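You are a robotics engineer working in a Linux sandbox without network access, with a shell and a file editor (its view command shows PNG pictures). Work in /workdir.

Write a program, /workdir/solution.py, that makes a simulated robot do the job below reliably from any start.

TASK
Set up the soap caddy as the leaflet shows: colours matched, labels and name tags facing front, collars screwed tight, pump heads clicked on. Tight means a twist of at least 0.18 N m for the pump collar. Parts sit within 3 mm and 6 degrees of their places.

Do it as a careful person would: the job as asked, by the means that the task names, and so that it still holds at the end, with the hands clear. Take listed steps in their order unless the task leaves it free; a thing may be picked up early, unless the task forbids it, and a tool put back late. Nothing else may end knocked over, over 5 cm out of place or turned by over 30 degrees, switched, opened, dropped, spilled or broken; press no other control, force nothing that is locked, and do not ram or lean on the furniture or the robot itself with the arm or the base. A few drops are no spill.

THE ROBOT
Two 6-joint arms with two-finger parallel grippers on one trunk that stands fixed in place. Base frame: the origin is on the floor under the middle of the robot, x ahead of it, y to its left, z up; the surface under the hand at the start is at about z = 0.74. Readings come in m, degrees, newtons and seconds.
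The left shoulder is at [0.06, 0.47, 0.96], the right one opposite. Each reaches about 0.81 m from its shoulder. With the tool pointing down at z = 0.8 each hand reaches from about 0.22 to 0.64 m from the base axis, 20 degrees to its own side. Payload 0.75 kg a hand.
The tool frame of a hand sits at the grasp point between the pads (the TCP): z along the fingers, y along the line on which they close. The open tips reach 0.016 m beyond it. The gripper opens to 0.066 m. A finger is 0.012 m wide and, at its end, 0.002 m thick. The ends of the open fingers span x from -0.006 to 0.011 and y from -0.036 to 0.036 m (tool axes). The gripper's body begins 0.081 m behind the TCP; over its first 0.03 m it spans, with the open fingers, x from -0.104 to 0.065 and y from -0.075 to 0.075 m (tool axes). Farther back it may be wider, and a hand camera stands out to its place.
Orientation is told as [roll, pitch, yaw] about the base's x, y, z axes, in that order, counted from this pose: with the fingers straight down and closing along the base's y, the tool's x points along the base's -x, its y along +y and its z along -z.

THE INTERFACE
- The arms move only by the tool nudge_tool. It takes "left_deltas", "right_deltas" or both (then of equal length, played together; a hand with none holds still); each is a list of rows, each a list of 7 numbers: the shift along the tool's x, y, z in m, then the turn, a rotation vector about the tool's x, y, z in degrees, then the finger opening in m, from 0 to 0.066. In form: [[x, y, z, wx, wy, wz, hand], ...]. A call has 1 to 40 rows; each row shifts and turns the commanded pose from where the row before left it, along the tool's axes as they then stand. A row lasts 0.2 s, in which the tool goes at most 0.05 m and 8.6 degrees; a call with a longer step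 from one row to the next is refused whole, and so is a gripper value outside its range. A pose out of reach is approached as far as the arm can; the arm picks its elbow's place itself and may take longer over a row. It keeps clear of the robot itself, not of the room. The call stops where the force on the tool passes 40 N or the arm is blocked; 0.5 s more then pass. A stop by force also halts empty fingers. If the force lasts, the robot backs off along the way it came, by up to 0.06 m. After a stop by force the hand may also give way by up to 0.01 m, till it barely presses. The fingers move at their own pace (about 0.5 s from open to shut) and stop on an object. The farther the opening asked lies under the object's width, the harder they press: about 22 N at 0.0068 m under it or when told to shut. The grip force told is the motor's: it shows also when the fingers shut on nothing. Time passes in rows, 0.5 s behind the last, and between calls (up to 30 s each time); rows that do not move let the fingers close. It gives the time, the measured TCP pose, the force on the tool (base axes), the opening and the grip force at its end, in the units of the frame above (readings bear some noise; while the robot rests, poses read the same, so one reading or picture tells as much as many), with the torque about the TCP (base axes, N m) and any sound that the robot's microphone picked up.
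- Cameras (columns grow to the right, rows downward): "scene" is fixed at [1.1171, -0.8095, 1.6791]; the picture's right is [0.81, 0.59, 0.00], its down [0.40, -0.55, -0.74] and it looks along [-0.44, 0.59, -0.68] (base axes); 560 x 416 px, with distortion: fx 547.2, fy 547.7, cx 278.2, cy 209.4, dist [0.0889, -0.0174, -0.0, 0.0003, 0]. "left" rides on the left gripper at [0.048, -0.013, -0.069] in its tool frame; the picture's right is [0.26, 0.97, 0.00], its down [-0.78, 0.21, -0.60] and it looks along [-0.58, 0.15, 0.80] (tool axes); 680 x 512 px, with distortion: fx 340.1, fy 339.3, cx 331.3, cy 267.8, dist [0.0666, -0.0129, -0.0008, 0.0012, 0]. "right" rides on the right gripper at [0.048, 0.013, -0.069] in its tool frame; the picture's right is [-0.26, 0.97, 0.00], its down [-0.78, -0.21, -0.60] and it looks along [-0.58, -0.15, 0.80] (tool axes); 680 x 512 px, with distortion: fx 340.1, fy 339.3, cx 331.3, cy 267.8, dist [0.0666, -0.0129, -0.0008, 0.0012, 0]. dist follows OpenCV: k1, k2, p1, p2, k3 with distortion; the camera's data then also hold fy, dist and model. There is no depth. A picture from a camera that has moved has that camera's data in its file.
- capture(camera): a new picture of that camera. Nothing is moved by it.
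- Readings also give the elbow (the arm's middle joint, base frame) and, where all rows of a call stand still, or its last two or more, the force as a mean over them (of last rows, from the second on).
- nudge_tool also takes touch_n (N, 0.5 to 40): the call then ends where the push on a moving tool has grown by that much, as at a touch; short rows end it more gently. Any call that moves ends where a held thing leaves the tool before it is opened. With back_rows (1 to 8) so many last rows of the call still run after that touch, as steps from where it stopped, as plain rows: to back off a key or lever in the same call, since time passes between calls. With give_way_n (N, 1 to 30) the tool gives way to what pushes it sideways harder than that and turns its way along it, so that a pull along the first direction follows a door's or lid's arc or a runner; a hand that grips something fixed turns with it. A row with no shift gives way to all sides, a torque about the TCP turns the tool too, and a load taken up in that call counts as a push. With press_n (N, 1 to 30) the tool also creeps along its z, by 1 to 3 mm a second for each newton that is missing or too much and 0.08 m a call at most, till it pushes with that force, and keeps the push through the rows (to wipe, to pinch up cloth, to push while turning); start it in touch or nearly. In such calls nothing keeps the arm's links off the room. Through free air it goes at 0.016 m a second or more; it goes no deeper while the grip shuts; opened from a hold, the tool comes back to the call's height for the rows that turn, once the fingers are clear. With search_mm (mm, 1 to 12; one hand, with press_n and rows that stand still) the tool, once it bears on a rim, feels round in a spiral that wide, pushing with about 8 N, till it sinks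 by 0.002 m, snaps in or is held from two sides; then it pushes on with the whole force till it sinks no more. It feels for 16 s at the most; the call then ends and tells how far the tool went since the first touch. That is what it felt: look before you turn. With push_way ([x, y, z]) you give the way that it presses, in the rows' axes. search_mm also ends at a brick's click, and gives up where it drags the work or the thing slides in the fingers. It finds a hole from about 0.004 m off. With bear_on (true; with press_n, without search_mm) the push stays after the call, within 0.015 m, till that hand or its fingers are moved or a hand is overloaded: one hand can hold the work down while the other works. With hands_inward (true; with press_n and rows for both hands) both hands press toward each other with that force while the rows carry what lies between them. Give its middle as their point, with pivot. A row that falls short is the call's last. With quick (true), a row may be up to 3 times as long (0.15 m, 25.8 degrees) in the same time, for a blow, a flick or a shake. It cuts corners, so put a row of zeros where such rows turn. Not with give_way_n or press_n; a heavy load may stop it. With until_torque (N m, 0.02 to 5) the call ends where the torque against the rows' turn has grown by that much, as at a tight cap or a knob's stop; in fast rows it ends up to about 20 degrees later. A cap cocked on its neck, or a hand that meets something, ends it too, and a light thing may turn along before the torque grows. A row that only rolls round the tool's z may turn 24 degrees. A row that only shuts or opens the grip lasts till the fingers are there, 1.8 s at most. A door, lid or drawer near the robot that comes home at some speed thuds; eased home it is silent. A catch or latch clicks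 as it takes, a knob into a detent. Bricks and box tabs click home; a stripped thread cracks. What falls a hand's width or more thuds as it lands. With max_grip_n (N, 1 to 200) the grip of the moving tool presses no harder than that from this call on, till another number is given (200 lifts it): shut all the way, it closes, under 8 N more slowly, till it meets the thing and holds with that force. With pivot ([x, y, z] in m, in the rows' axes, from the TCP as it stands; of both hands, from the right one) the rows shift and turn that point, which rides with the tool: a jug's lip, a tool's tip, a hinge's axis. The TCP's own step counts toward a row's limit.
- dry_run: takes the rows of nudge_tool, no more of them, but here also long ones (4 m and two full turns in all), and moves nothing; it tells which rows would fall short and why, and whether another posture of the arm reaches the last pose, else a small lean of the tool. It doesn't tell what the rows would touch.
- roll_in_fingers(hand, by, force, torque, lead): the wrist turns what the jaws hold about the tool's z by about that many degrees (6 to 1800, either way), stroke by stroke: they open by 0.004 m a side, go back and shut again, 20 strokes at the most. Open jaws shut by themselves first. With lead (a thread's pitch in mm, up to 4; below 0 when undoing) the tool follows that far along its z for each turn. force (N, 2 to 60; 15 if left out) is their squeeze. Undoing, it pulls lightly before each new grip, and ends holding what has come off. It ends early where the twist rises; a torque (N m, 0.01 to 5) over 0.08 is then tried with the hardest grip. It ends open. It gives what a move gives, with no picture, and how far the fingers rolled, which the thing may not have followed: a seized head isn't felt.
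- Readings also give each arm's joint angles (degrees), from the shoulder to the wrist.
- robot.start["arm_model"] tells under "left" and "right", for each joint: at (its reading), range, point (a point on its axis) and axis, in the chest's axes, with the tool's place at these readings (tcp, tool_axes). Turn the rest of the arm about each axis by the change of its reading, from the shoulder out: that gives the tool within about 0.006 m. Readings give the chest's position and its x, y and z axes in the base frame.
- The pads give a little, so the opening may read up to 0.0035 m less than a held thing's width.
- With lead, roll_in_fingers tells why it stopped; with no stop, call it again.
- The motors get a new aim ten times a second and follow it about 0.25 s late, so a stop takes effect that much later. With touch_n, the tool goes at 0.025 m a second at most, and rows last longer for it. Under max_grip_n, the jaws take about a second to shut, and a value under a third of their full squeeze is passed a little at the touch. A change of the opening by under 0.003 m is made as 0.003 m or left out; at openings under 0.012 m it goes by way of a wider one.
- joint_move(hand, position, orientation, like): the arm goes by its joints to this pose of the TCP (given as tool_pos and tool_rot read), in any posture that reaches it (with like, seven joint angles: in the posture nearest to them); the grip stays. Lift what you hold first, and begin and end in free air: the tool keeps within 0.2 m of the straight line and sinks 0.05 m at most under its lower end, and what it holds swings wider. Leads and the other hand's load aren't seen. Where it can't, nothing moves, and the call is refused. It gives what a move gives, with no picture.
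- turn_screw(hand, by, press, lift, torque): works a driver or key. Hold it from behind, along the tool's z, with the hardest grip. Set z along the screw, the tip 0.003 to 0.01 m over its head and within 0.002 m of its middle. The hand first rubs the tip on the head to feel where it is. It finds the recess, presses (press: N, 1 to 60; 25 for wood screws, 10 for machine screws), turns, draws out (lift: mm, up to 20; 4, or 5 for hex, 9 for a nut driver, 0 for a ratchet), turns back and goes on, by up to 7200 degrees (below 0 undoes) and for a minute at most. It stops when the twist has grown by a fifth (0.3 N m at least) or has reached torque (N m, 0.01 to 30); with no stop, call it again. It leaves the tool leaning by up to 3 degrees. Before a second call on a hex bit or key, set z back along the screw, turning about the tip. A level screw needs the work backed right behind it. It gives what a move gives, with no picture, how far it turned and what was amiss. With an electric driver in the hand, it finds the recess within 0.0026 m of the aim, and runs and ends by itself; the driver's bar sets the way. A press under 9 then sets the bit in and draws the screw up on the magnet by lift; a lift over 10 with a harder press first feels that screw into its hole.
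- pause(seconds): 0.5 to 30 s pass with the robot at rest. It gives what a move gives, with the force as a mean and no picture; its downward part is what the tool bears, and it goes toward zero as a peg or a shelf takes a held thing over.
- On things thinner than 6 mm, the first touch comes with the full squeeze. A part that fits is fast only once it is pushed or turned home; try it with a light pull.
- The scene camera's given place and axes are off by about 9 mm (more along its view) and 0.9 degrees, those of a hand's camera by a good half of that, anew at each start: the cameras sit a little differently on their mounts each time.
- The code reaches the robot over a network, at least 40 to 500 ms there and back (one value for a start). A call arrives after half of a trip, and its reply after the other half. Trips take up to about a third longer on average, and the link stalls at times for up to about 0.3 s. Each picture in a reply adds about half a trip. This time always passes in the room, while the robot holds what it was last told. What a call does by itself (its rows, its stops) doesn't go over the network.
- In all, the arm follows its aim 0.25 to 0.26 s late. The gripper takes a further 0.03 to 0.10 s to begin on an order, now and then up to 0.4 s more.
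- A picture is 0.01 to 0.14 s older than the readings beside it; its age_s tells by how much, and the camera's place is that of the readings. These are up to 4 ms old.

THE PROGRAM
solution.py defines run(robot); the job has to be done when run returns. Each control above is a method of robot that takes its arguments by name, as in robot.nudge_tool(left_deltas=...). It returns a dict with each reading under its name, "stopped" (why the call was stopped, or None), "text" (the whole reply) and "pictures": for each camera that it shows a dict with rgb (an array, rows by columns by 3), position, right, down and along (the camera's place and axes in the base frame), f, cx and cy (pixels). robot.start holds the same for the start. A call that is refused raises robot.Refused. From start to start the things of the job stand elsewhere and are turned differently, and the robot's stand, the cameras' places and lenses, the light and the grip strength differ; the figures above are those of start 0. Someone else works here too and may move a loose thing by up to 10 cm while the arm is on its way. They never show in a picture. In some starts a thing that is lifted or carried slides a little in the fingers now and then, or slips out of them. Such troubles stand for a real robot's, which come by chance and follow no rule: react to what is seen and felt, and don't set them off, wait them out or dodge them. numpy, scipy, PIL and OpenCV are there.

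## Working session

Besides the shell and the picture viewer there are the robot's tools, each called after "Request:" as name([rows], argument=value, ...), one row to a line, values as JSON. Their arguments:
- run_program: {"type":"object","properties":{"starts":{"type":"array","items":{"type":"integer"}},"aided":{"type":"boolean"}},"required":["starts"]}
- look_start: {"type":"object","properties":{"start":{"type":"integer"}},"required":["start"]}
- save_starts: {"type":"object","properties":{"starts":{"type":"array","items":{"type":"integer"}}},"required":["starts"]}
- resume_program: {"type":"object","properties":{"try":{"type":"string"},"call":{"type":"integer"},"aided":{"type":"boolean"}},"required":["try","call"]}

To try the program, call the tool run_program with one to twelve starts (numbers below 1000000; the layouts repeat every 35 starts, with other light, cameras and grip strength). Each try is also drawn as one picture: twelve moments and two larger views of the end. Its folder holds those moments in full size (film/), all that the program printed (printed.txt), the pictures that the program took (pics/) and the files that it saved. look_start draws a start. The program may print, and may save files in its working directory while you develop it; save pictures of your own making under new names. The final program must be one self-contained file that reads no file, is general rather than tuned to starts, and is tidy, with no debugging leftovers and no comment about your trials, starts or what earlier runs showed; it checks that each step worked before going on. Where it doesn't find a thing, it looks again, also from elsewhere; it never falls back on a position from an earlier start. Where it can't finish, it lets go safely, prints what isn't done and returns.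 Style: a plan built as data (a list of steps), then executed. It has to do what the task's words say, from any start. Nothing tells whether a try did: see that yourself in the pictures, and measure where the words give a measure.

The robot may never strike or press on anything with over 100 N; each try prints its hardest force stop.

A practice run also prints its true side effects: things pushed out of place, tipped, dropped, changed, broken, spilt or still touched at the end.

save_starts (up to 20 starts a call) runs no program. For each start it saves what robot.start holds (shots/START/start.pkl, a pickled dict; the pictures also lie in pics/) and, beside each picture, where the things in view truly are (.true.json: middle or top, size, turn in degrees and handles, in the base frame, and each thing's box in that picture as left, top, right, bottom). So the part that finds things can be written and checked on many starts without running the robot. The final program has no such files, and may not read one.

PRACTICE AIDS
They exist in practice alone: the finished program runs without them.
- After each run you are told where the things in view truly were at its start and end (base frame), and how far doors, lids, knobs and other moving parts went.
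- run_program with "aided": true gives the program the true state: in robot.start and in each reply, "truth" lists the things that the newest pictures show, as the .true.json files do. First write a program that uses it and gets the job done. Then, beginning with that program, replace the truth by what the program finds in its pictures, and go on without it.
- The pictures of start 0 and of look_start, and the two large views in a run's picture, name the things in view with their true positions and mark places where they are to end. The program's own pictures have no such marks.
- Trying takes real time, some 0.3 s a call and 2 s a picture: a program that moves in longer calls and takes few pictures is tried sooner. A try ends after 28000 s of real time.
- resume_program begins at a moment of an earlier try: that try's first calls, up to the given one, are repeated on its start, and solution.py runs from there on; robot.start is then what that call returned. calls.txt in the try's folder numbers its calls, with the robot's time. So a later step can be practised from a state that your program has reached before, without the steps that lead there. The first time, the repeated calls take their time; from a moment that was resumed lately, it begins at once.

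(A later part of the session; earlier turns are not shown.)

```bash
cd /workdir && wc -l dev/*.py && cat build.sh && cat dev/a_geo.py dev/b_pic.py
```

```text
   179 dev/a_geo.py
   144 dev/b_pic.py
   231 dev/c_belief.py
   168 dev/d_kin.py
    75 dev/e_parts.py
   222 dev/f_arm.py
    84 dev/g_room.py
   129 dev/h_cell.py
   136 dev/i_find.py
   135 dev/j_holds.py
   308 dev/k_hands.py
    72 dev/m_job.py
   111 dev/x_dbg.py
  1994 total
#!/bin/bash
# build.sh [experiment file]
cd /workdir
if [ -n "$1" ]; then cat dev/[a-w]_*.py dev/x_dbg.py $1 > solution.py; else cat dev/[a-w]_*.py > solution.py; fi
python3 -m py_compile solution.py
"""Sets up the soap caddy with two arms.

Lengths are in millimetres. The world's frame lies on the table between the two trays, with x toward
the caddy's front. Every picture is matched against models of the parts and of the fingers, and one
Kalman filter keeps the poses of the parts and the calibration of the arms.
"""
import itertools
from collections import Counter, namedtuple

import cv2
import numpy as np
from scipy.linalg import block_diag
from scipy.spatial.distance import cdist
from scipy.spatial.transform import Rotation

# ---------------------------------------------------------------------- poses

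UP = np.array([0.0, 0.0, 1.0])


def spin(vector):
    return cv2.Rodrigues(np.asarray(vector, float))[0]


def spin_of(matrix):
    return Rotation.from_matrix(matrix).as_rotvec()


def about(axis, degrees):
    return spin(np.eye(3)["xyz".index(axis)] * np.radians(degrees))


def pose(place=(0, 0, 0), axes=np.eye(3)):
    result = np.eye(4)
    result[:3, :3], result[:3, 3] = axes, place
    return result


def upright(x, y, z, yaw=0.0):
    return pose((x, y, z), about("z", yaw))


def inverse(frame):
    return pose(-frame[:3, :3].T @ frame[:3, 3], frame[:3, :3].T)


def carry(frame, points):
    return np.asarray(points) @ frame[:3, :3].T + frame[:3, 3]


def raised(frame, height):
    return pose(height * UP) @ frame


def yaw_of(frame):
    return np.degrees(np.arctan2(frame[1, 0], frame[0, 0]))


def tilt_of(frame):
    return np.degrees(np.arccos(np.clip(frame[2, 2], -1, 1)))


def size(vector):
    return float(np.linalg.norm(vector))


def unit(vectors):
    vectors = np.asarray(vectors, float)
    return vectors / np.maximum(np.linalg.norm(vectors, axis=-1, keepdims=True), 1e-12)


def shifted(frame, step):
    """The frame after a step: a shift, and a turn about its own origin."""
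    return pose(frame[:3, 3] + step[:3], spin(step[3:]) @ frame[:3, :3])


def step_between(start, end):
    return np.r_[end[:3, 3] - start[:3, 3], spin_of(end[:3, :3] @ start[:3, :3].T)]


def lever(origin, point):
    """Turns a step about an origin into the same step about another point."""
    matrix = np.eye(6)
    matrix[:3, 3:] = np.cross(np.eye(3), point - origin).T
    return matrix


def spread(shift, turn):
    """The covariance of a step from its doubts in millimetres and in degrees."""
    return np.diag(np.r_[np.broadcast_to(shift, 3), np.radians(np.broadcast_to(turn, 3))] ** 2)


# ---------------------------------------------------------------------- shapes

def rounded(half_x, half_y, radius, z, x=0.0, y=0.0):
    """A rounded rectangle of 32 points, anticlockwise; a circle if all three sizes agree."""
    quarter = np.repeat(np.arange(4), 8)
    is_circle = radius >= max(half_x, half_y)
    angle = np.pi / 2 * (quarter + np.tile((np.arange(8) + 0.5) / 8 if is_circle else np.arange(8) / 7, 4))
    return np.c_[x + np.array([1, -1, -1, 1])[quarter] * (half_x - radius) + radius * np.cos(angle),
                 y + np.array([1, 1, -1, -1])[quarter] * (half_y - radius) + radius * np.sin(angle),
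                 np.full(32, z)]


def circle(radius, z):
    return rounded(radius, radius, radius, z)


def turned(*profile):
    return [circle(radius, z) for radius, z in profile]


def prism(corners, low, high):
    return [np.c_[corners, np.full(len(corners), z)] for z in (low, high)]


def box(x0, x1, y0, y1, z0, z1):
    return prism([(x1, y1), (x0, y1), (x0, y0), (x1, y0)], z0, z1)


def facing(ring):
    return unit(np.cross(ring - ring.mean(0), np.roll(ring, -1, axis=0) - ring.mean(0)).sum(0))


class Shape:
    """Convex solids, each a stack of rings, and flat marks such as the rims of holes.

    A mark is a ring and a sign: 1 if its inside is the brighter side, -1 if it is the darker, else 0.
    """

    def __init__(self, solids, marks=(), creases=False):
        edges, planes, self.first_plane = [], [], []
        self.solids = [np.array(rings, float) for rings in solids]
        for rings in self.solids:
            after = np.roll(rings, -1, axis=1)
            sides = unit(np.cross(after[:-1] - rings[1:], after[1:] - rings[:-1]))
            low, high = facing(rings[0]), facing(rings[-1])
            faces = np.concatenate([np.broadcast_to(-low, (1,) + rings[0].shape), sides,
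                                    np.broadcast_to(high, (1,) + rings[0].shape)])
            edges.append(np.stack([rings, after, faces[:-1], faces[1:]], -2).reshape(-1, 4, 3))
            edges.append(np.stack([rings[:-1], rings[1:], sides, np.roll(sides, 1, 1)], -2).reshape(-1, 4, 3))
            normals = np.unique(np.vstack([-low, sides.reshape(-1, 3), high]).round(6), axis=0)
            self.first_plane.append(sum(map(len, planes)))
            planes.append(np.c_[normals, (normals @ rings.reshape(-1, 3).T).max(1)])
        signs = [np.zeros(sum(map(len, edges)))]
        for ring, sign in marks:
            face = np.broadcast_to(facing(ring), ring.shape)
            edges.append(np.stack([ring, np.roll(ring, -1, axis=0), face, face], -2))
            signs.append(np.full(len(ring), sign))
        self.start, self.end, self.face_a, self.face_b = np.concatenate(edges).transpose(1, 0, 2)
        self.sign = np.concatenate(signs)
        self.is_mark = np.arange(len(self.sign)) >= len(signs[0])
        self.is_line = self.is_mark | (creases & ((self.face_a * self.face_b).sum(1) < 0.5))
        self.is_round = np.concatenate([
            np.full(len(part), len(part) >= 32 and np.ptp(np.hypot(*part[:32, 0, :2].T)) < 1e-6) for part in edges])
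        self.planes = np.vstack(planes)
        self.middle = (self.start.min(0) + self.start.max(0)) / 2
        self.radius = np.linalg.norm(self.start - self.middle, axis=1).max()

    def hides(self, points, eye, grow):
        """Which points lie in or behind the grown shape, seen from the eye (all in its own frame)."""
        way = points - eye
        nearest = np.clip(way @ (self.middle - eye) / (way * way).sum(1), 0, 1)
        close = np.linalg.norm(eye + nearest[:, None] * way - self.middle, axis=1) < self.radius + 3
        hidden = np.zeros(len(points), bool)
        if close.any():
            gap = self.planes[:, 3] + grow - self.planes[:, :3] @ eye
            rate = way[close] @ self.planes[:, :3].T
            rate[np.abs(rate) < 1e-9] = 1e-9
            when = gap / rate
            enter = np.maximum.reduceat(np.where(rate < 0, when, 0), self.first_plane, axis=1)
            leave = np.minimum.reduceat(np.where(rate > 0, when, 1), self.first_plane, axis=1)
            hidden[close] = (enter < leave).any(1)
        return hidden

    def distance(self, points):
        """About how far points lie outside the shape; negative inside."""
        beyond = points @ self.planes[:, :3].T - self.planes[:, 3]
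        return np.maximum.reduceat(beyond, self.first_plane, axis=1).min(1)


# ---------------------------------------------------------------------- pictures

BRIGHT = np.array([1.0, 0.0, 0.0])


class View:
    """A picture and its lens, prepared for measuring edges."""

    def __init__(self, picture):
        self.rgb = np.ascontiguousarray(picture["rgb"])
        self.size = np.array(self.rgb.shape[1::-1])
        self.focal = np.array([picture["f"], picture.get("fy", picture["f"])])
        self.centre = np.array([picture["cx"], picture["cy"]])
        self.dist = np.array(picture.get("dist", np.zeros(5)), float)
        u, _, v = np.linalg.svd(np.array([picture["right"], picture["down"], picture["along"]]).T)
        self.stated = pose(1000 * np.array(picture["position"]), u @ v)
        log = np.log(cv2.GaussianBlur(self.rgb.astype(np.float32), (0, 0), 0.7) + 30)
        red, green, blue = log.transpose(2, 0, 1)
        self.tones = np.dstack([(red + green + blue) / 3, red - green, blue - green])
        self.slopes = {}

    def project(self, points):
        """Pixels of points given in the camera's frame."""
        flat = np.clip(points[..., :2] / np.maximum(points[..., 2:], 0.1), -1.4, 1.4)
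        x, y = flat[..., 0], flat[..., 1]
        k1, k2, p1, p2, k3 = self.dist
        r2 = x * x + y * y
        gain = 1 + r2 * (k1 + r2 * (k2 + r2 * k3))
        return self.centre + self.focal * np.stack([x * gain + 2 * p1 * x * y + p2 * (r2 + 2 * x * x),
                                                    y * gain + p1 * (r2 + 2 * y * y) + 2 * p2 * x * y], -1)

    def rays(self, pixels):
        """Directions of pixels in the camera's frame."""
        matrix = np.array([[self.focal[0], 0, self.centre[0]], [0, self.focal[1], self.centre[1]], [0, 0, 1]])
        flat = cv2.undistortPoints(np.array(pixels, float).reshape(-1, 1, 2), matrix, self.dist).reshape(-1, 2)
        return np.c_[flat, np.ones(len(flat))]

    def shows(self, pixels, border=3):
        return ((pixels > border) & (pixels < self.size - 1 - border)).all(-1)

    def slope(self, blur):
        """Gradients of the three tones along columns and rows, at a scale."""
        if blur not in self.slopes:
            soft = cv2.GaussianBlur(self.tones, (0, 0), blur)
            self.slopes[blur] = [cv2.Sobel(soft, cv2.CV_32F, *order) * blur / 8 for order in ((1, 0), (0, 1))]
        return self.slopes[blur]


def sample(image, pixels):
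    flat = pixels.reshape(-1, pixels.shape[-2], 2).astype(np.float32)
    return cv2.remap(image, flat[..., 0], flat[..., 1], cv2.INTER_LINEAR,
                     borderMode=cv2.BORDER_REPLICATE).reshape(pixels.shape[:-1] + (3,))


def unscreened(points, screens):
    """Which points, in the camera's frame, lie behind none of the screens: shapes with frames and margins."""
    clear = np.ones(len(points), bool)
    if len(points) and screens:
        rays, middles = unit(points), np.array([carry(frame, shape.middle) for shape, frame, _ in screens])
        aside = np.sqrt(np.maximum((middles ** 2).sum(1) - np.maximum((rays @ middles.T).max(0), 0) ** 2, 0))
        for (shape, frame, margin), distance in zip(screens, aside):
            if distance < shape.radius + 3 and clear.any():
                back = inverse(frame)
                clear[clear] = ~shape.hides(carry(back, points[clear]), back[:3, 3], margin)
    return clear


class Outline:
    """Points on the edges of a shape that a view shows, with each edge's normal in the picture."""

    def __init__(self, view, shape, tone, frame, screens=(), spacing=4.0, border=3):
        """tone: in what the shape stands out, or None; frame: the shape in the camera's frame;
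        screens: what may hide it."""
        eye = inverse(frame)[:3, 3]
        sight = eye - shape.start
        front_a, front_b = (shape.face_a * sight).sum(1) > 0, (shape.face_b * sight).sum(1) > 0
        edge = np.flatnonzero((front_a != front_b) | (front_a & shape.is_line))
        ends = [view.project(carry(frame, corners[edge])) for corners in (shape.start, shape.end)]
        marks = np.floor(np.cumsum(np.r_[0.5, np.linalg.norm(ends[1] - ends[0], axis=1) / spacing])).astype(int)
        count = np.diff(marks)
        pick = np.repeat(np.arange(len(edge)), count)
        along = (np.arange(len(pick)) - marks[pick] + 0.5) / np.maximum(count[pick], 1)
        edge = edge[pick]
        run = (shape.end - shape.start)[edge]
        points = shape.start[edge] + along[:, None] * run
        seen = carry(frame, points)
        keep = (seen[:, 2] > 15) & view.shows(view.project(seen), border)
        keep[keep] = ~shape.hides(points[keep], eye, -0.2)
        is_rim = (front_a != front_b)[edge]
        outward = unit(np.cross(run, points - eye))
        bulge = np.where(shape.is_mark[edge, None], np.cross(run, shape.face_a[edge]),
                         (shape.face_a + shape.face_b)[edge])
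        outward *= np.where((outward * bulge).sum(1) < 0, -1, 1)[:, None]
        rim = keep & is_rim
        keep[rim] = ~shape.hides(eye + 3 * (points + 0.5 * outward - eye)[rim], eye, 0.0)
        keep[keep] = unscreened(seen[keep], screens)
        self.view, self.seen, self.origin = view, seen[keep], frame[:3, 3]
        self.pixels = view.project(self.seen)
        flow = np.stack([view.project(self.seen + 0.01 * axis) - self.pixels for axis in np.eye(3)], -1) / 0.01
        normals = unit(np.einsum("nij,nj->ni", flow, run[keep] @ frame[:3, :3].T))[:, ::-1] * [1, -1]
        gain = np.einsum("ni,nij,nj->n", normals, flow, outward[keep] @ frame[:3, :3].T)
        self.normals = normals * np.where(gain < 0, -1, 1)[:, None]
        turning = np.cross((self.seen - self.origin)[:, None], flow)
        turning -= shape.is_round[edge[keep], None, None] * (turning @ np.outer(frame[:3, 2], frame[:3, 2]))
        self.flow = np.concatenate([flow, turning], -1)
        self.pull = np.einsum("ni,nij->nj", self.normals, self.flow)
        self.tone = shape.sign[edge[keep], None] * BRIGHT
        if tone is not None:
            self.tone[is_rim[keep]] = tone

    def __len__(self):
        return len(self.seen)

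    def strength(self, slope):
        """How well slopes of the tones (..., point, tone), taken outward, suit each edge."""
        signed = np.maximum(-(slope * self.tone).sum(-1), 0)
        return np.where(self.tone.any(1), signed, np.sqrt((slope * slope).sum(-1)))

    def peaks(self, reach):
        """The edges found across each point: their offsets in pixels and their weights (else zero)."""
        lines = self.pixels + np.arange(-reach - 1, reach + 2)[:, None, None] * self.normals
        tangent = self.normals[:, ::-1] * [1, -1]
        tones = np.mean([sample(self.view.tones, lines + k * tangent) for k in (-2, -1, 0, 1, 2)], axis=0)
        strength = self.strength((tones[2:] - tones[:-2]) / 2).T
        left, mid, right = strength[:, :-2], strength[:, 1:-1], strength[:, 2:]
        found = (mid > left) & (mid >= right) & (mid > 0.012)
        shift = 0.5 * (left - right) / np.where(found, left - 2 * mid + right, -1)
        return (np.arange(1 - reach, reach) + np.where(found, shift, 0),
                np.where(found, mid * mid / (mid * mid + 0.04 ** 2), 0))

    def match(self, tolerance=1.5):
        """The share of the outline that the picture bears out."""
        if not len(self):
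            return 0.0
        offsets, weights = self.peaks(4)
        return float((np.minimum(2 * weights, 1) * (np.abs(offsets) < tolerance)).max(1).mean())

    def scores(self, pixels, blur):
        """How many of the outline's points lie on edges, for each of several sets of pixels."""
        across, down = (sample(image, pixels) for image in self.view.slope(blur))
        strength = self.strength(across * self.normals[:, :1] + down * self.normals[:, 1:])
        return (strength / (strength + 0.06) * self.view.shows(pixels)).sum(-1)
```

```bash
cd /workdir && cat dev/c_belief.py dev/d_kin.py
```

```text
# ---------------------------------------------------------------------- what is known, and how well

SCREEN_MARGINS = {"caddy": -2.0, "tray": None, "holder": None}


class Belief:
    """The bodies whose poses are estimated, and the joint covariance of their errors."""

    def __init__(self):
        self.bodies, self.doubt = [], np.zeros((0, 0))

    def add(self, body, doubt):
        body.span = slice(len(self.doubt), len(self.doubt) + len(doubt))
        self.bodies.append(body)
        self.doubt = block_diag(self.doubt, doubt)

    def drop_from(self, body):
        """Forget a body and all that were added after it."""
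        self.bodies, self.doubt = self.bodies[:self.bodies.index(body)], self.doubt[:body.span.start, :body.span.start]

    def keep(self):
        return self.doubt.copy(), [dict(vars(body)) for body in self.bodies]

    def restore(self, kept):
        self.doubt = kept[0].copy()
        for body, state in zip(self.bodies, kept[1]):
            vars(body).update(state)

    def correct(self, step):
        for body in self.bodies:
            if step[body.span].any():
                body.correct(step[body.span])

    def rewrite(self, span, rows, noise):
        """Make a part of the errors a linear mix of all of them, plus fresh noise."""
        cross = rows @ self.doubt
        self.doubt[span], self.doubt[:, span] = cross, cross.T
        self.doubt[span, span] = cross @ rows.T + noise

    def measure(self, rows, misses, noise):
        """Take in measurements that are linear in the errors."""
        cross = self.doubt @ rows.T
        gain = np.linalg.solve(rows @ cross + noise, cross.T).T
        self.correct(gain @ misses)
        self.doubt -= gain @ cross.T
        self.doubt = (self.doubt + self.doubt.T) / 2


class Body:
    """Something with an estimated pose in the frame of its parent, or of the world if it has none."""

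    def __init__(self, belief, parent, local, doubt, shape=None, tone=None):
        self.belief, self.parent, self.local, self.shape, self.tone = belief, parent, local, shape, tone
        belief.add(self, doubt)

    @property
    def frame(self):
        return self.parent.frame @ self.local if self.parent else self.local

    def correct(self, step):
        self.local = shifted(self.local, step)

    def own_rows(self):
        return np.eye(6)

    def rows(self, point):
        """How the belief's errors shift a point of this body, and turn the body, in the world's axes."""
        rows = self.parent.rows(point) if self.parent else np.zeros((6, len(self.belief.doubt)))
        axes = np.kron(np.eye(2), self.parent.frame[:3, :3]) if self.parent else np.eye(6)
        rows[:, self.span] += lever(self.frame[:3, 3], point) @ axes @ self.own_rows()
        return rows

    def rows_against(self, other, point=None):
        """The same for the motion against another body or the world, in that body's axes."""
        point = self.frame[:3, 3] if point is None else point
        if other is None:
            return self.rows(point)
        return np.kron(np.eye(2), other.frame[:3, :3].T) @ (self.rows(point) - other.rows(point))

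    def doubt_against(self, other):
        """How far, as a standard deviation, the body's outskirts may be off."""
        rows = self.rows_against(other, carry(self.frame, self.shape.middle))
        rows[3:] *= 0.6 * self.shape.radius
        return np.sqrt(np.abs(np.linalg.eigvalsh(rows @ self.belief.doubt @ rows.T)[-1]))

    def attach(self, parent):
        """Let the body ride on another from now on, where it is."""
        self.belief.rewrite(self.span, self.rows_against(parent), 0.0)
        self.parent, self.local = parent, inverse(parent.frame) @ self.frame if parent else self.frame

    def put(self, parent, local, doubt):
        """Forget what was known of the body and start again."""
        self.parent, self.local = parent, local
        self.belief.rewrite(self.span, np.zeros((6, len(self.belief.doubt))), doubt)

    def loosen(self, doubt, centre=None):
        """The body may have moved about a point of its own: the doubt is in its parent's axes."""
        arm = np.eye(6) if centre is None else lever(carry(self.local, centre), self.local[:3, 3])
        self.belief.doubt[self.span, self.span] += arm @ doubt @ arm.T

    def rides_on(self, other):
        return self.parent is not None and (self.parent is other or self.parent.rides_on(other))


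class Shot:
    """A view and the body of its camera; and the hands (with margins) and things that may hide others in it."""

    def __init__(self, view, camera, hands=(), things=()):
        self.view, self.camera, self.hands, self.things = view, camera, hands, things

    def frozen(self):
        """The same shot with its camera and the hands left where they are now, to use when the arms have moved."""
        belief = self.camera.belief
        camera = Body(belief, self.camera, np.eye(4), spread(0, 0))
        camera.attach(None)
        hands = [(Body(belief, camera, inverse(camera.frame) @ hand.frame, np.zeros((0, 0)), hand.shape), margin)
                 for hand, margin in self.hands]
        return Shot(self.view, camera, hands, self.things)

    def screens(self, body):
        """The shapes that may hide a body, with their frames as the camera has them, and their margins."""
        back = inverse(self.camera.frame)
        others = [*self.hands, *[(thing, SCREEN_MARGINS.get(thing.kind, 0.4)) for thing in self.things if not thing.lost]]
        return [(other.shape, back @ other.frame, margin) for other, margin in others
                if other is not body and margin is not None]

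    def may_show(self, body):
        middle = carry(inverse(self.camera.frame) @ body.frame, body.shape.middle)
        half_view = self.view.size / 2 / self.view.focal
        return (np.abs(middle[:2]) - 1.1 * half_view * middle[2] < 1.5 * body.shape.radius).all()

    def outline(self, body, spacing=4.0):
        return Outline(self.view, body.shape, body.tone, inverse(self.camera.frame) @ body.frame, self.screens(body), spacing)

    def whole_outline(self, body, frame, spacing=4.0):
        """The outline of a body at a pose, also where it is hidden or beyond the picture's border."""
        return Outline(self.view, body.shape, body.tone, inverse(self.camera.frame) @ frame, (), spacing, -1e4)

    def share_shown(self, body):
        return len(self.outline(body)) / max(len(self.whole_outline(body, body.frame)), 1)

    def outlines(self, bodies, spacing):
        """The outlines that show, and how the belief's errors move their bodies before the camera."""
        found = [(self.outline(body, spacing=spacing), body) for body in bodies]
        return [(outline, body.rows_against(self.camera)) for outline, body in found if len(outline) >= 4]


def pixel_modes(belief, outlines):
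    """The ways in which the belief lets outlines move, largest first: their sizes in pixels, and for one
    standard deviation of each the shifts of the pixels and the step of the belief."""
    rows = np.vstack([moves for _, moves in outlines])
    cross = belief.doubt @ rows.T
    values, vectors = np.linalg.eigh(rows @ cross)
    values, vectors = values[values > 1e-10], vectors[:, values > 1e-10]
    root = vectors * np.sqrt(values)
    shifts = [outline.flow @ root[6 * k:6 * k + 6] for k, (outline, _) in enumerate(outlines)]
    flat = np.vstack(shifts).reshape(-1, len(values))
    powers, modes = np.linalg.eigh(2 * flat.T @ flat / len(flat))
    modes = modes[:, ::-1]
    return (np.sqrt(np.abs(powers[::-1])), [shift @ modes for shift in shifts],
            cross @ (vectors / np.sqrt(values)) @ modes)


def search(belief, shot, bodies):
    """Steps of the belief that lay the bodies' outlines on the picture, from a coarse grid: the best one,
    and if the grid is wide the next best peaks too. There are none if the doubt is too small to need them."""
    outlines = shot.outlines(bodies, 9.0 if len(bodies) > 1 else 5.0)
    sizes, shifts, steps = pixel_modes(belief, outlines) if outlines else (np.zeros(0), None, None)
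    sizes = sizes[:3][sizes[:3] > 1.5]
    if not len(sizes):
        return []
    pitch = max(3.0, (np.prod(6 * sizes) / 8000) ** (1 / len(sizes)))
    axes = [np.arange(-int(3 * s / pitch), int(3 * s / pitch) + 1) * pitch / s for s in sizes]
    grid = np.stack(np.meshgrid(*axes), -1).reshape(-1, len(sizes))
    grid = grid[(grid ** 2).sum(1) < 11]
    score = sum(outline.scores(outline.pixels + np.einsum("nim,gm->gni", shift[..., :len(sizes)], grid),
                               2.0 if pitch < 5 else 3.0) for (outline, _), shift in zip(outlines, shifts))
    score, peaks = score * (1 - 0.015 * (grid ** 2).sum(1)), []
    while len(peaks) < min(len(grid) / 600, 8) and score.max() > -1:
        peaks.append(grid[score.argmax()])
        score[np.linalg.norm((grid - peaks[-1]) * sizes, axis=1) < 12] = -1
    return [steps[:, :len(sizes)] @ peak for peak in peaks]


def adjust(belief, shot, bodies, widths, start=None):
    """Correct the belief till the bodies' outlines lie on the picture's edges.

    widths: how far off an edge may be, in pixels, round by round; start: a first step to begin from.
    """
    moved = np.zeros(len(belief.doubt)) if start is None else start
    belief.correct(moved)
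    for width in widths:
        outlines = shot.outlines(bodies, 4.0 if width < 3 else 7.0)
        if not outlines:
            return
        peaks = [outline.peaks(int(2.5 * width + 2)) for outline, _ in outlines]
        rows = np.vstack([moves for _, moves in outlines])
        cross = belief.doubt @ rows.T
        prior, so_far = rows @ cross, rows @ moved
        step = np.zeros(len(rows))
        for _ in range(5):
            normals, pulls = [], []
            for (outline, _), (offsets, weights), own in zip(outlines, peaks, step.reshape(-1, 6)):
                miss = offsets - (outline.pull @ own)[:, None]
                share = weights * np.exp(-0.5 * (miss / width) ** 2)
                share /= (share.sum(1, keepdims=True) + 0.15) * 3 * width ** 2
                normals.append(outline.pull.T @ (outline.pull * share.sum(1)[:, None]))
                pulls.append(outline.pull.T @ (share * offsets).sum(1))
            normal = block_diag(*normals)
            force = np.linalg.solve(np.eye(len(rows)) + normal @ prior, np.concatenate(pulls) + normal @ so_far)
            step = prior @ force - so_far
        belief.correct(cross @ force - moved)
        moved = cross @ force
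    belief.doubt -= cross @ np.linalg.solve(2 * np.eye(len(rows)) + normal @ prior, normal @ cross.T)
    belief.doubt = (belief.doubt + belief.doubt.T) / 2


def settle(belief, shot, bodies):
    """Correct the belief by a picture of some bodies, from the start that ends best. Returns their matches."""
    kept, fits = belief.keep(), []
    for start in search(belief, shot, bodies) or [None]:
        belief.restore(kept)
        adjust(belief, shot, bodies, (2.5, 1.6, 1.2, 1) if start is None else (5, 3, 2, 1.4, 1), start)
        outlines = [shot.outline(body) for body in bodies]
        matches = [outline.match() for outline in outlines]
        fits.append((np.average(matches, weights=[len(each) + 1 for each in outlines]), matches, belief.keep()))
    _, matches, best = max(fits, key=lambda fit: fit[0])
    belief.restore(best)
    return dict(zip(bodies, matches))


# ---------------------------------------------------------------------- the arms' geometry

SIGN = {"right": 1, "left": -1}
UPPER_ARM, FOREARM, HAND = 305.94, 300.0, 199.7
ELBOW_BEND = np.radians(78.69)
JOINT_AXIS = (2, 1, 1, 0, 1, 0)
LIMITS = np.radians([[-110, -104, 2, -175, 0, -175], [110, 70, 150, 175, 126, 175]])
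LONGEST_SPAN = 600.0
TOOL_DOWN = np.diag([-1.0, 1.0, -1.0])
TOOL_IN_LINK = pose((HAND, 0, 0), about("y", 90))


def chain(joints):
    """The frames of the six links and of the tool, from the shoulder, for one set of angles or many."""
    angles = np.moveaxis(joints + np.array([0, -ELBOW_BEND, ELBOW_BEND - np.pi / 2, 0, 0, 0]), -1, 0)
    frames = [np.eye(4)]
    for angle, axis, length in zip(angles, JOINT_AXIS, (0, 0, UPPER_ARM, FOREARM, 0, 0)):
        link = np.tile(pose((length, 0, 0)), np.shape(angle) + (1, 1))
        a, b = (axis + 1) % 3, (axis + 2) % 3
        link[..., a, a] = link[..., b, b] = np.cos(angle)
        link[..., b, a], link[..., a, b] = np.sin(angle), -np.sin(angle)
        frames.append(frames[-1] @ link)
    return frames[1:] + [frames[-1] @ TOOL_IN_LINK]


def jacobian(frames):
    """How the joints shift the tool (rows 0-2) and turn it (rows 3-5)."""
    axes = np.array([frame[:3, axis] for frame, axis in zip(frames, JOINT_AXIS)])
    return np.c_[np.cross(axes, frames[6][:3, 3] - np.array([frame[:3, 3] for frame in frames[:6]])), axes].T


def joints_for(tools):
    """The joint angles for tool poses (from the shoulder), and the distances to the wrist that they ask for."""
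    wrist = tools[..., :3, 3] - HAND * tools[..., :3, 2]
    span = np.linalg.norm(wrist, axis=-1)
    reach = np.clip(span, 100, UPPER_ARM + FOREARM - 1e-3)
    waist, slope = np.arctan2(wrist[..., 1], wrist[..., 0]), np.arcsin(wrist[..., 2] / span)
    upper = slope + np.arccos((UPPER_ARM ** 2 + reach ** 2 - FOREARM ** 2) / (2 * UPPER_ARM * reach))
    lower = slope - np.arccos((FOREARM ** 2 + reach ** 2 - UPPER_ARM ** 2) / (2 * FOREARM * reach))
    along = np.stack([np.cos(waist) * np.cos(lower), np.sin(waist) * np.cos(lower), np.sin(lower)], -1)
    across = np.stack([-np.sin(waist), np.cos(waist), 0 * waist], -1)
    hand = np.stack([along, across, np.cross(along, across)], -2) @ tools[..., :3, :3] @ TOOL_IN_LINK[:3, :3].T
    shoulder = ELBOW_BEND - upper
    return np.stack([waist, shoulder, np.pi / 2 - shoulder - lower, np.arctan2(hand[..., 1, 0], -hand[..., 2, 0]),
                     np.arccos(np.clip(hand[..., 0, 0], -1, 1)), np.arctan2(hand[..., 0, 1], hand[..., 0, 2])],
                    -1), span


def strain(joints, span):
    """A cost that grows toward the joints' limits and the stretched arm, and is endless too near them."""
    room = np.degrees(np.minimum(joints - LIMITS[0], LIMITS[1] - joints)) / [8, 2.5, 5, 7, 10, 7]
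    cost = (np.maximum(3 - room, 0) ** 2).sum(-1) / 4 + np.maximum(span - 565, 0) ** 2 / 1200
    return np.where((room.min(-1) > 1) & (span < LONGEST_SPAN), cost, np.inf)


def leaning(tilt, azimuth, camera_up):
    """Tool axes with the wrist tilted away from the vertical, toward an azimuth (degrees)."""
    return about("z", azimuth - 180) @ about("y", -tilt) @ TOOL_DOWN @ about("z", 180 if camera_up else 0)


def shoulder_of(side):
    return pose((60, -470 * SIGN[side], 960))


def read_tool(side, reply):
    turn = Rotation.from_euler("xyz", reply[side + "_tool_rot"], degrees=True).as_matrix()
    return pose(1000 * np.array(reply[side + "_tool_pos"]), turn @ TOOL_DOWN)


def read_joints(side, reply):
    """Joint angles from a reply, sharpened by its finer reading of the tool's pose."""
    sign = SIGN[side]
    joints = np.radians(np.array(reply[side + "_joint angles"])[[0, 1, 3, 4, 5, 6]] * [sign, 1, 1, sign, 1, sign])
    frames = chain(joints)
    miss = step_between(frames[6], inverse(shoulder_of(side)) @ read_tool(side, reply))
    weight = np.repeat([0.012, 1.0], 3)
    rows = np.vstack([jacobian(frames) * weight[:, None], np.eye(6)])
    return joints + np.linalg.lstsq(rows, np.r_[miss * weight, np.zeros(6)], rcond=None)[0]


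class Linkage(Body):
    """An arm's end in its shoulder's frame. What is estimated are the errors of the joints' readings:
    a constant, a sine and a cosine of the angle, and a slack that changes as the joint moves."""

    SLACK = np.radians([0.03, 0.04, 0.06, 0.2, 0.25, 0.1])

    def __init__(self, belief, shoulder, joints):
        sigmas = np.r_[np.radians([1, 1, 1, 2.5, 2.5, 2.5] + [0.3] * 12), self.SLACK]
        self.joints, self.errors, self.belief, self.parent = joints, np.zeros(24), belief, shoulder
        self.update()
        belief.add(self, np.diag(sigmas ** 2))

    @staticmethod
    def terms(joints):
        return np.stack([np.ones_like(joints), np.sin(joints), np.cos(joints), np.ones_like(joints)], -2)

    def true_joints(self, joints):
        return joints + (self.terms(joints) * self.errors.reshape(4, 6)).sum(-2)

    def update(self):
        self.frames = chain(self.true_joints(self.joints))
        self.local = self.frames[6]

    def correct(self, step):
        self.errors = self.errors + step
        self.update()

    def own_rows(self):
        return (jacobian(self.frames)[:, None] * self.terms(self.joints)).reshape(6, 24)

    def moved_to(self, joints):
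        memory = np.exp(-np.degrees(np.abs(joints - self.joints)) / 3 - 0.01)
        span = slice(self.span.stop - 6, self.span.stop)
        rows = np.zeros((6, len(self.belief.doubt)))
        rows[:, span] = np.diag(memory)
        self.belief.rewrite(span, rows, np.diag((1 - memory ** 2) * self.SLACK ** 2))
        self.joints, self.errors = joints, self.errors * np.r_[np.ones(18), memory]
        self.update()


# ---------------------------------------------------------------------- the gripper and its camera

OPEN = 66.0
FINGERTIP = np.array([3.5, 0.0, 15.8])
BLADE = ((-60, 7.1, 33.6, -27.8, 24.1), (15.8, 0, 2.3, -1.4, 8.36))
KNUCKLE = ((-66, 7.9, 31, 0, 26), (-46, 5.8, 27, 0, 26), (-38, 5, 25, 0, 22.5), (-32, 4.4, 22, 0, 17))
PALM = Shape([box(-26, 20, -76, 76, -100, -66), box(-120, -20, -25, 25, -140, -92), box(20, 70, -25, 25, -110, -66),
              box(-32, 32, -32, 32, -240, -100)])


def fingers(opening, pieces=(BLADE, KNUCKLE)):
    """Both fingers in the tool's frame. A piece lists sections: z, inner and outer y, low and high x."""
    return Shape([[[(x, way * (opening / 2 + y), z)
                    for x, y in [(high, outer), (0.8 * low, outer), (low, inner), (high, inner)][::way]]
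                   for z, inner, outer, low, high in piece] for piece in pieces for way in (1, -1)])


def hand_balls(opening):
    """Balls that cover a hand and the room that it needs: x, y, z in the tool's frame, and the radius."""
    balls = [(x, y, -85, 16) for x in (-11, 4) for y in range(-60, 61, 20)]
    balls += [(55, 10, -79, 15), (55, -10, -79, 15), (35, 0, -100, 20), (-45, 0, -120, 22), (-70, 0, -125, 22),
              (-98, 0, -115, 28), (-5, 0, -112, 32), (0, 0, -145, 30), (0, 0, -175, 30)]
    for z in (14.5, 9, 3, -5, -15, -28, -43, -58):
        inner, outer, low, high = [np.interp(z, *np.array(BLADE)[:, [0, k]].T) for k in (1, 2, 3, 4)]
        radius = (outer - inner) / 2
        balls += [(x, way * (opening + inner + outer) / 2, z, radius) for way in (1, -1)
                  for x in np.linspace(low + 0.6 * radius, high - 0.6 * radius, 3)]
    balls = np.array(balls)
    balls[:, 3] += 1.0 + 0.04 * (FINGERTIP[2] - balls[:, 2])
    return balls


def fit_mount(view, stated, opening):
    """Where a hand's camera truly sits in the tool's frame, from the open fingers that it sees."""
    belief = Belief()
    blades = Body(belief, None, np.eye(4), spread(0, 0), fingers(opening, [BLADE]), -BRIGHT)
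    knuckles = Body(belief, None, np.eye(4), spread(0, 0), fingers(opening, [KNUCKLE]))
    camera = Body(belief, None, stated, spread(4, 0.35))
    shot = Shot(view, camera, [(knuckles, 3.0)])
    outline = shot.outline(blades, spacing=9.0)
    shifts = np.stack(np.meshgrid(*[np.arange(-12.0, 13)] * 3), -1).reshape(-1, 3)
    score = outline.scores(view.project(outline.seen - shifts[:, None]), 3.0) * (1 - 6e-4 * (shifts ** 2).sum(1))
    start = np.zeros(len(belief.doubt))
    start[camera.span][:3] = stated[:3, :3] @ shifts[score.argmax()]
    adjust(belief, shot, [blades], (8, 6, 4, 3, 2, 1.5, 1), start)
    return camera.frame, shot.outline(blades).match()
```

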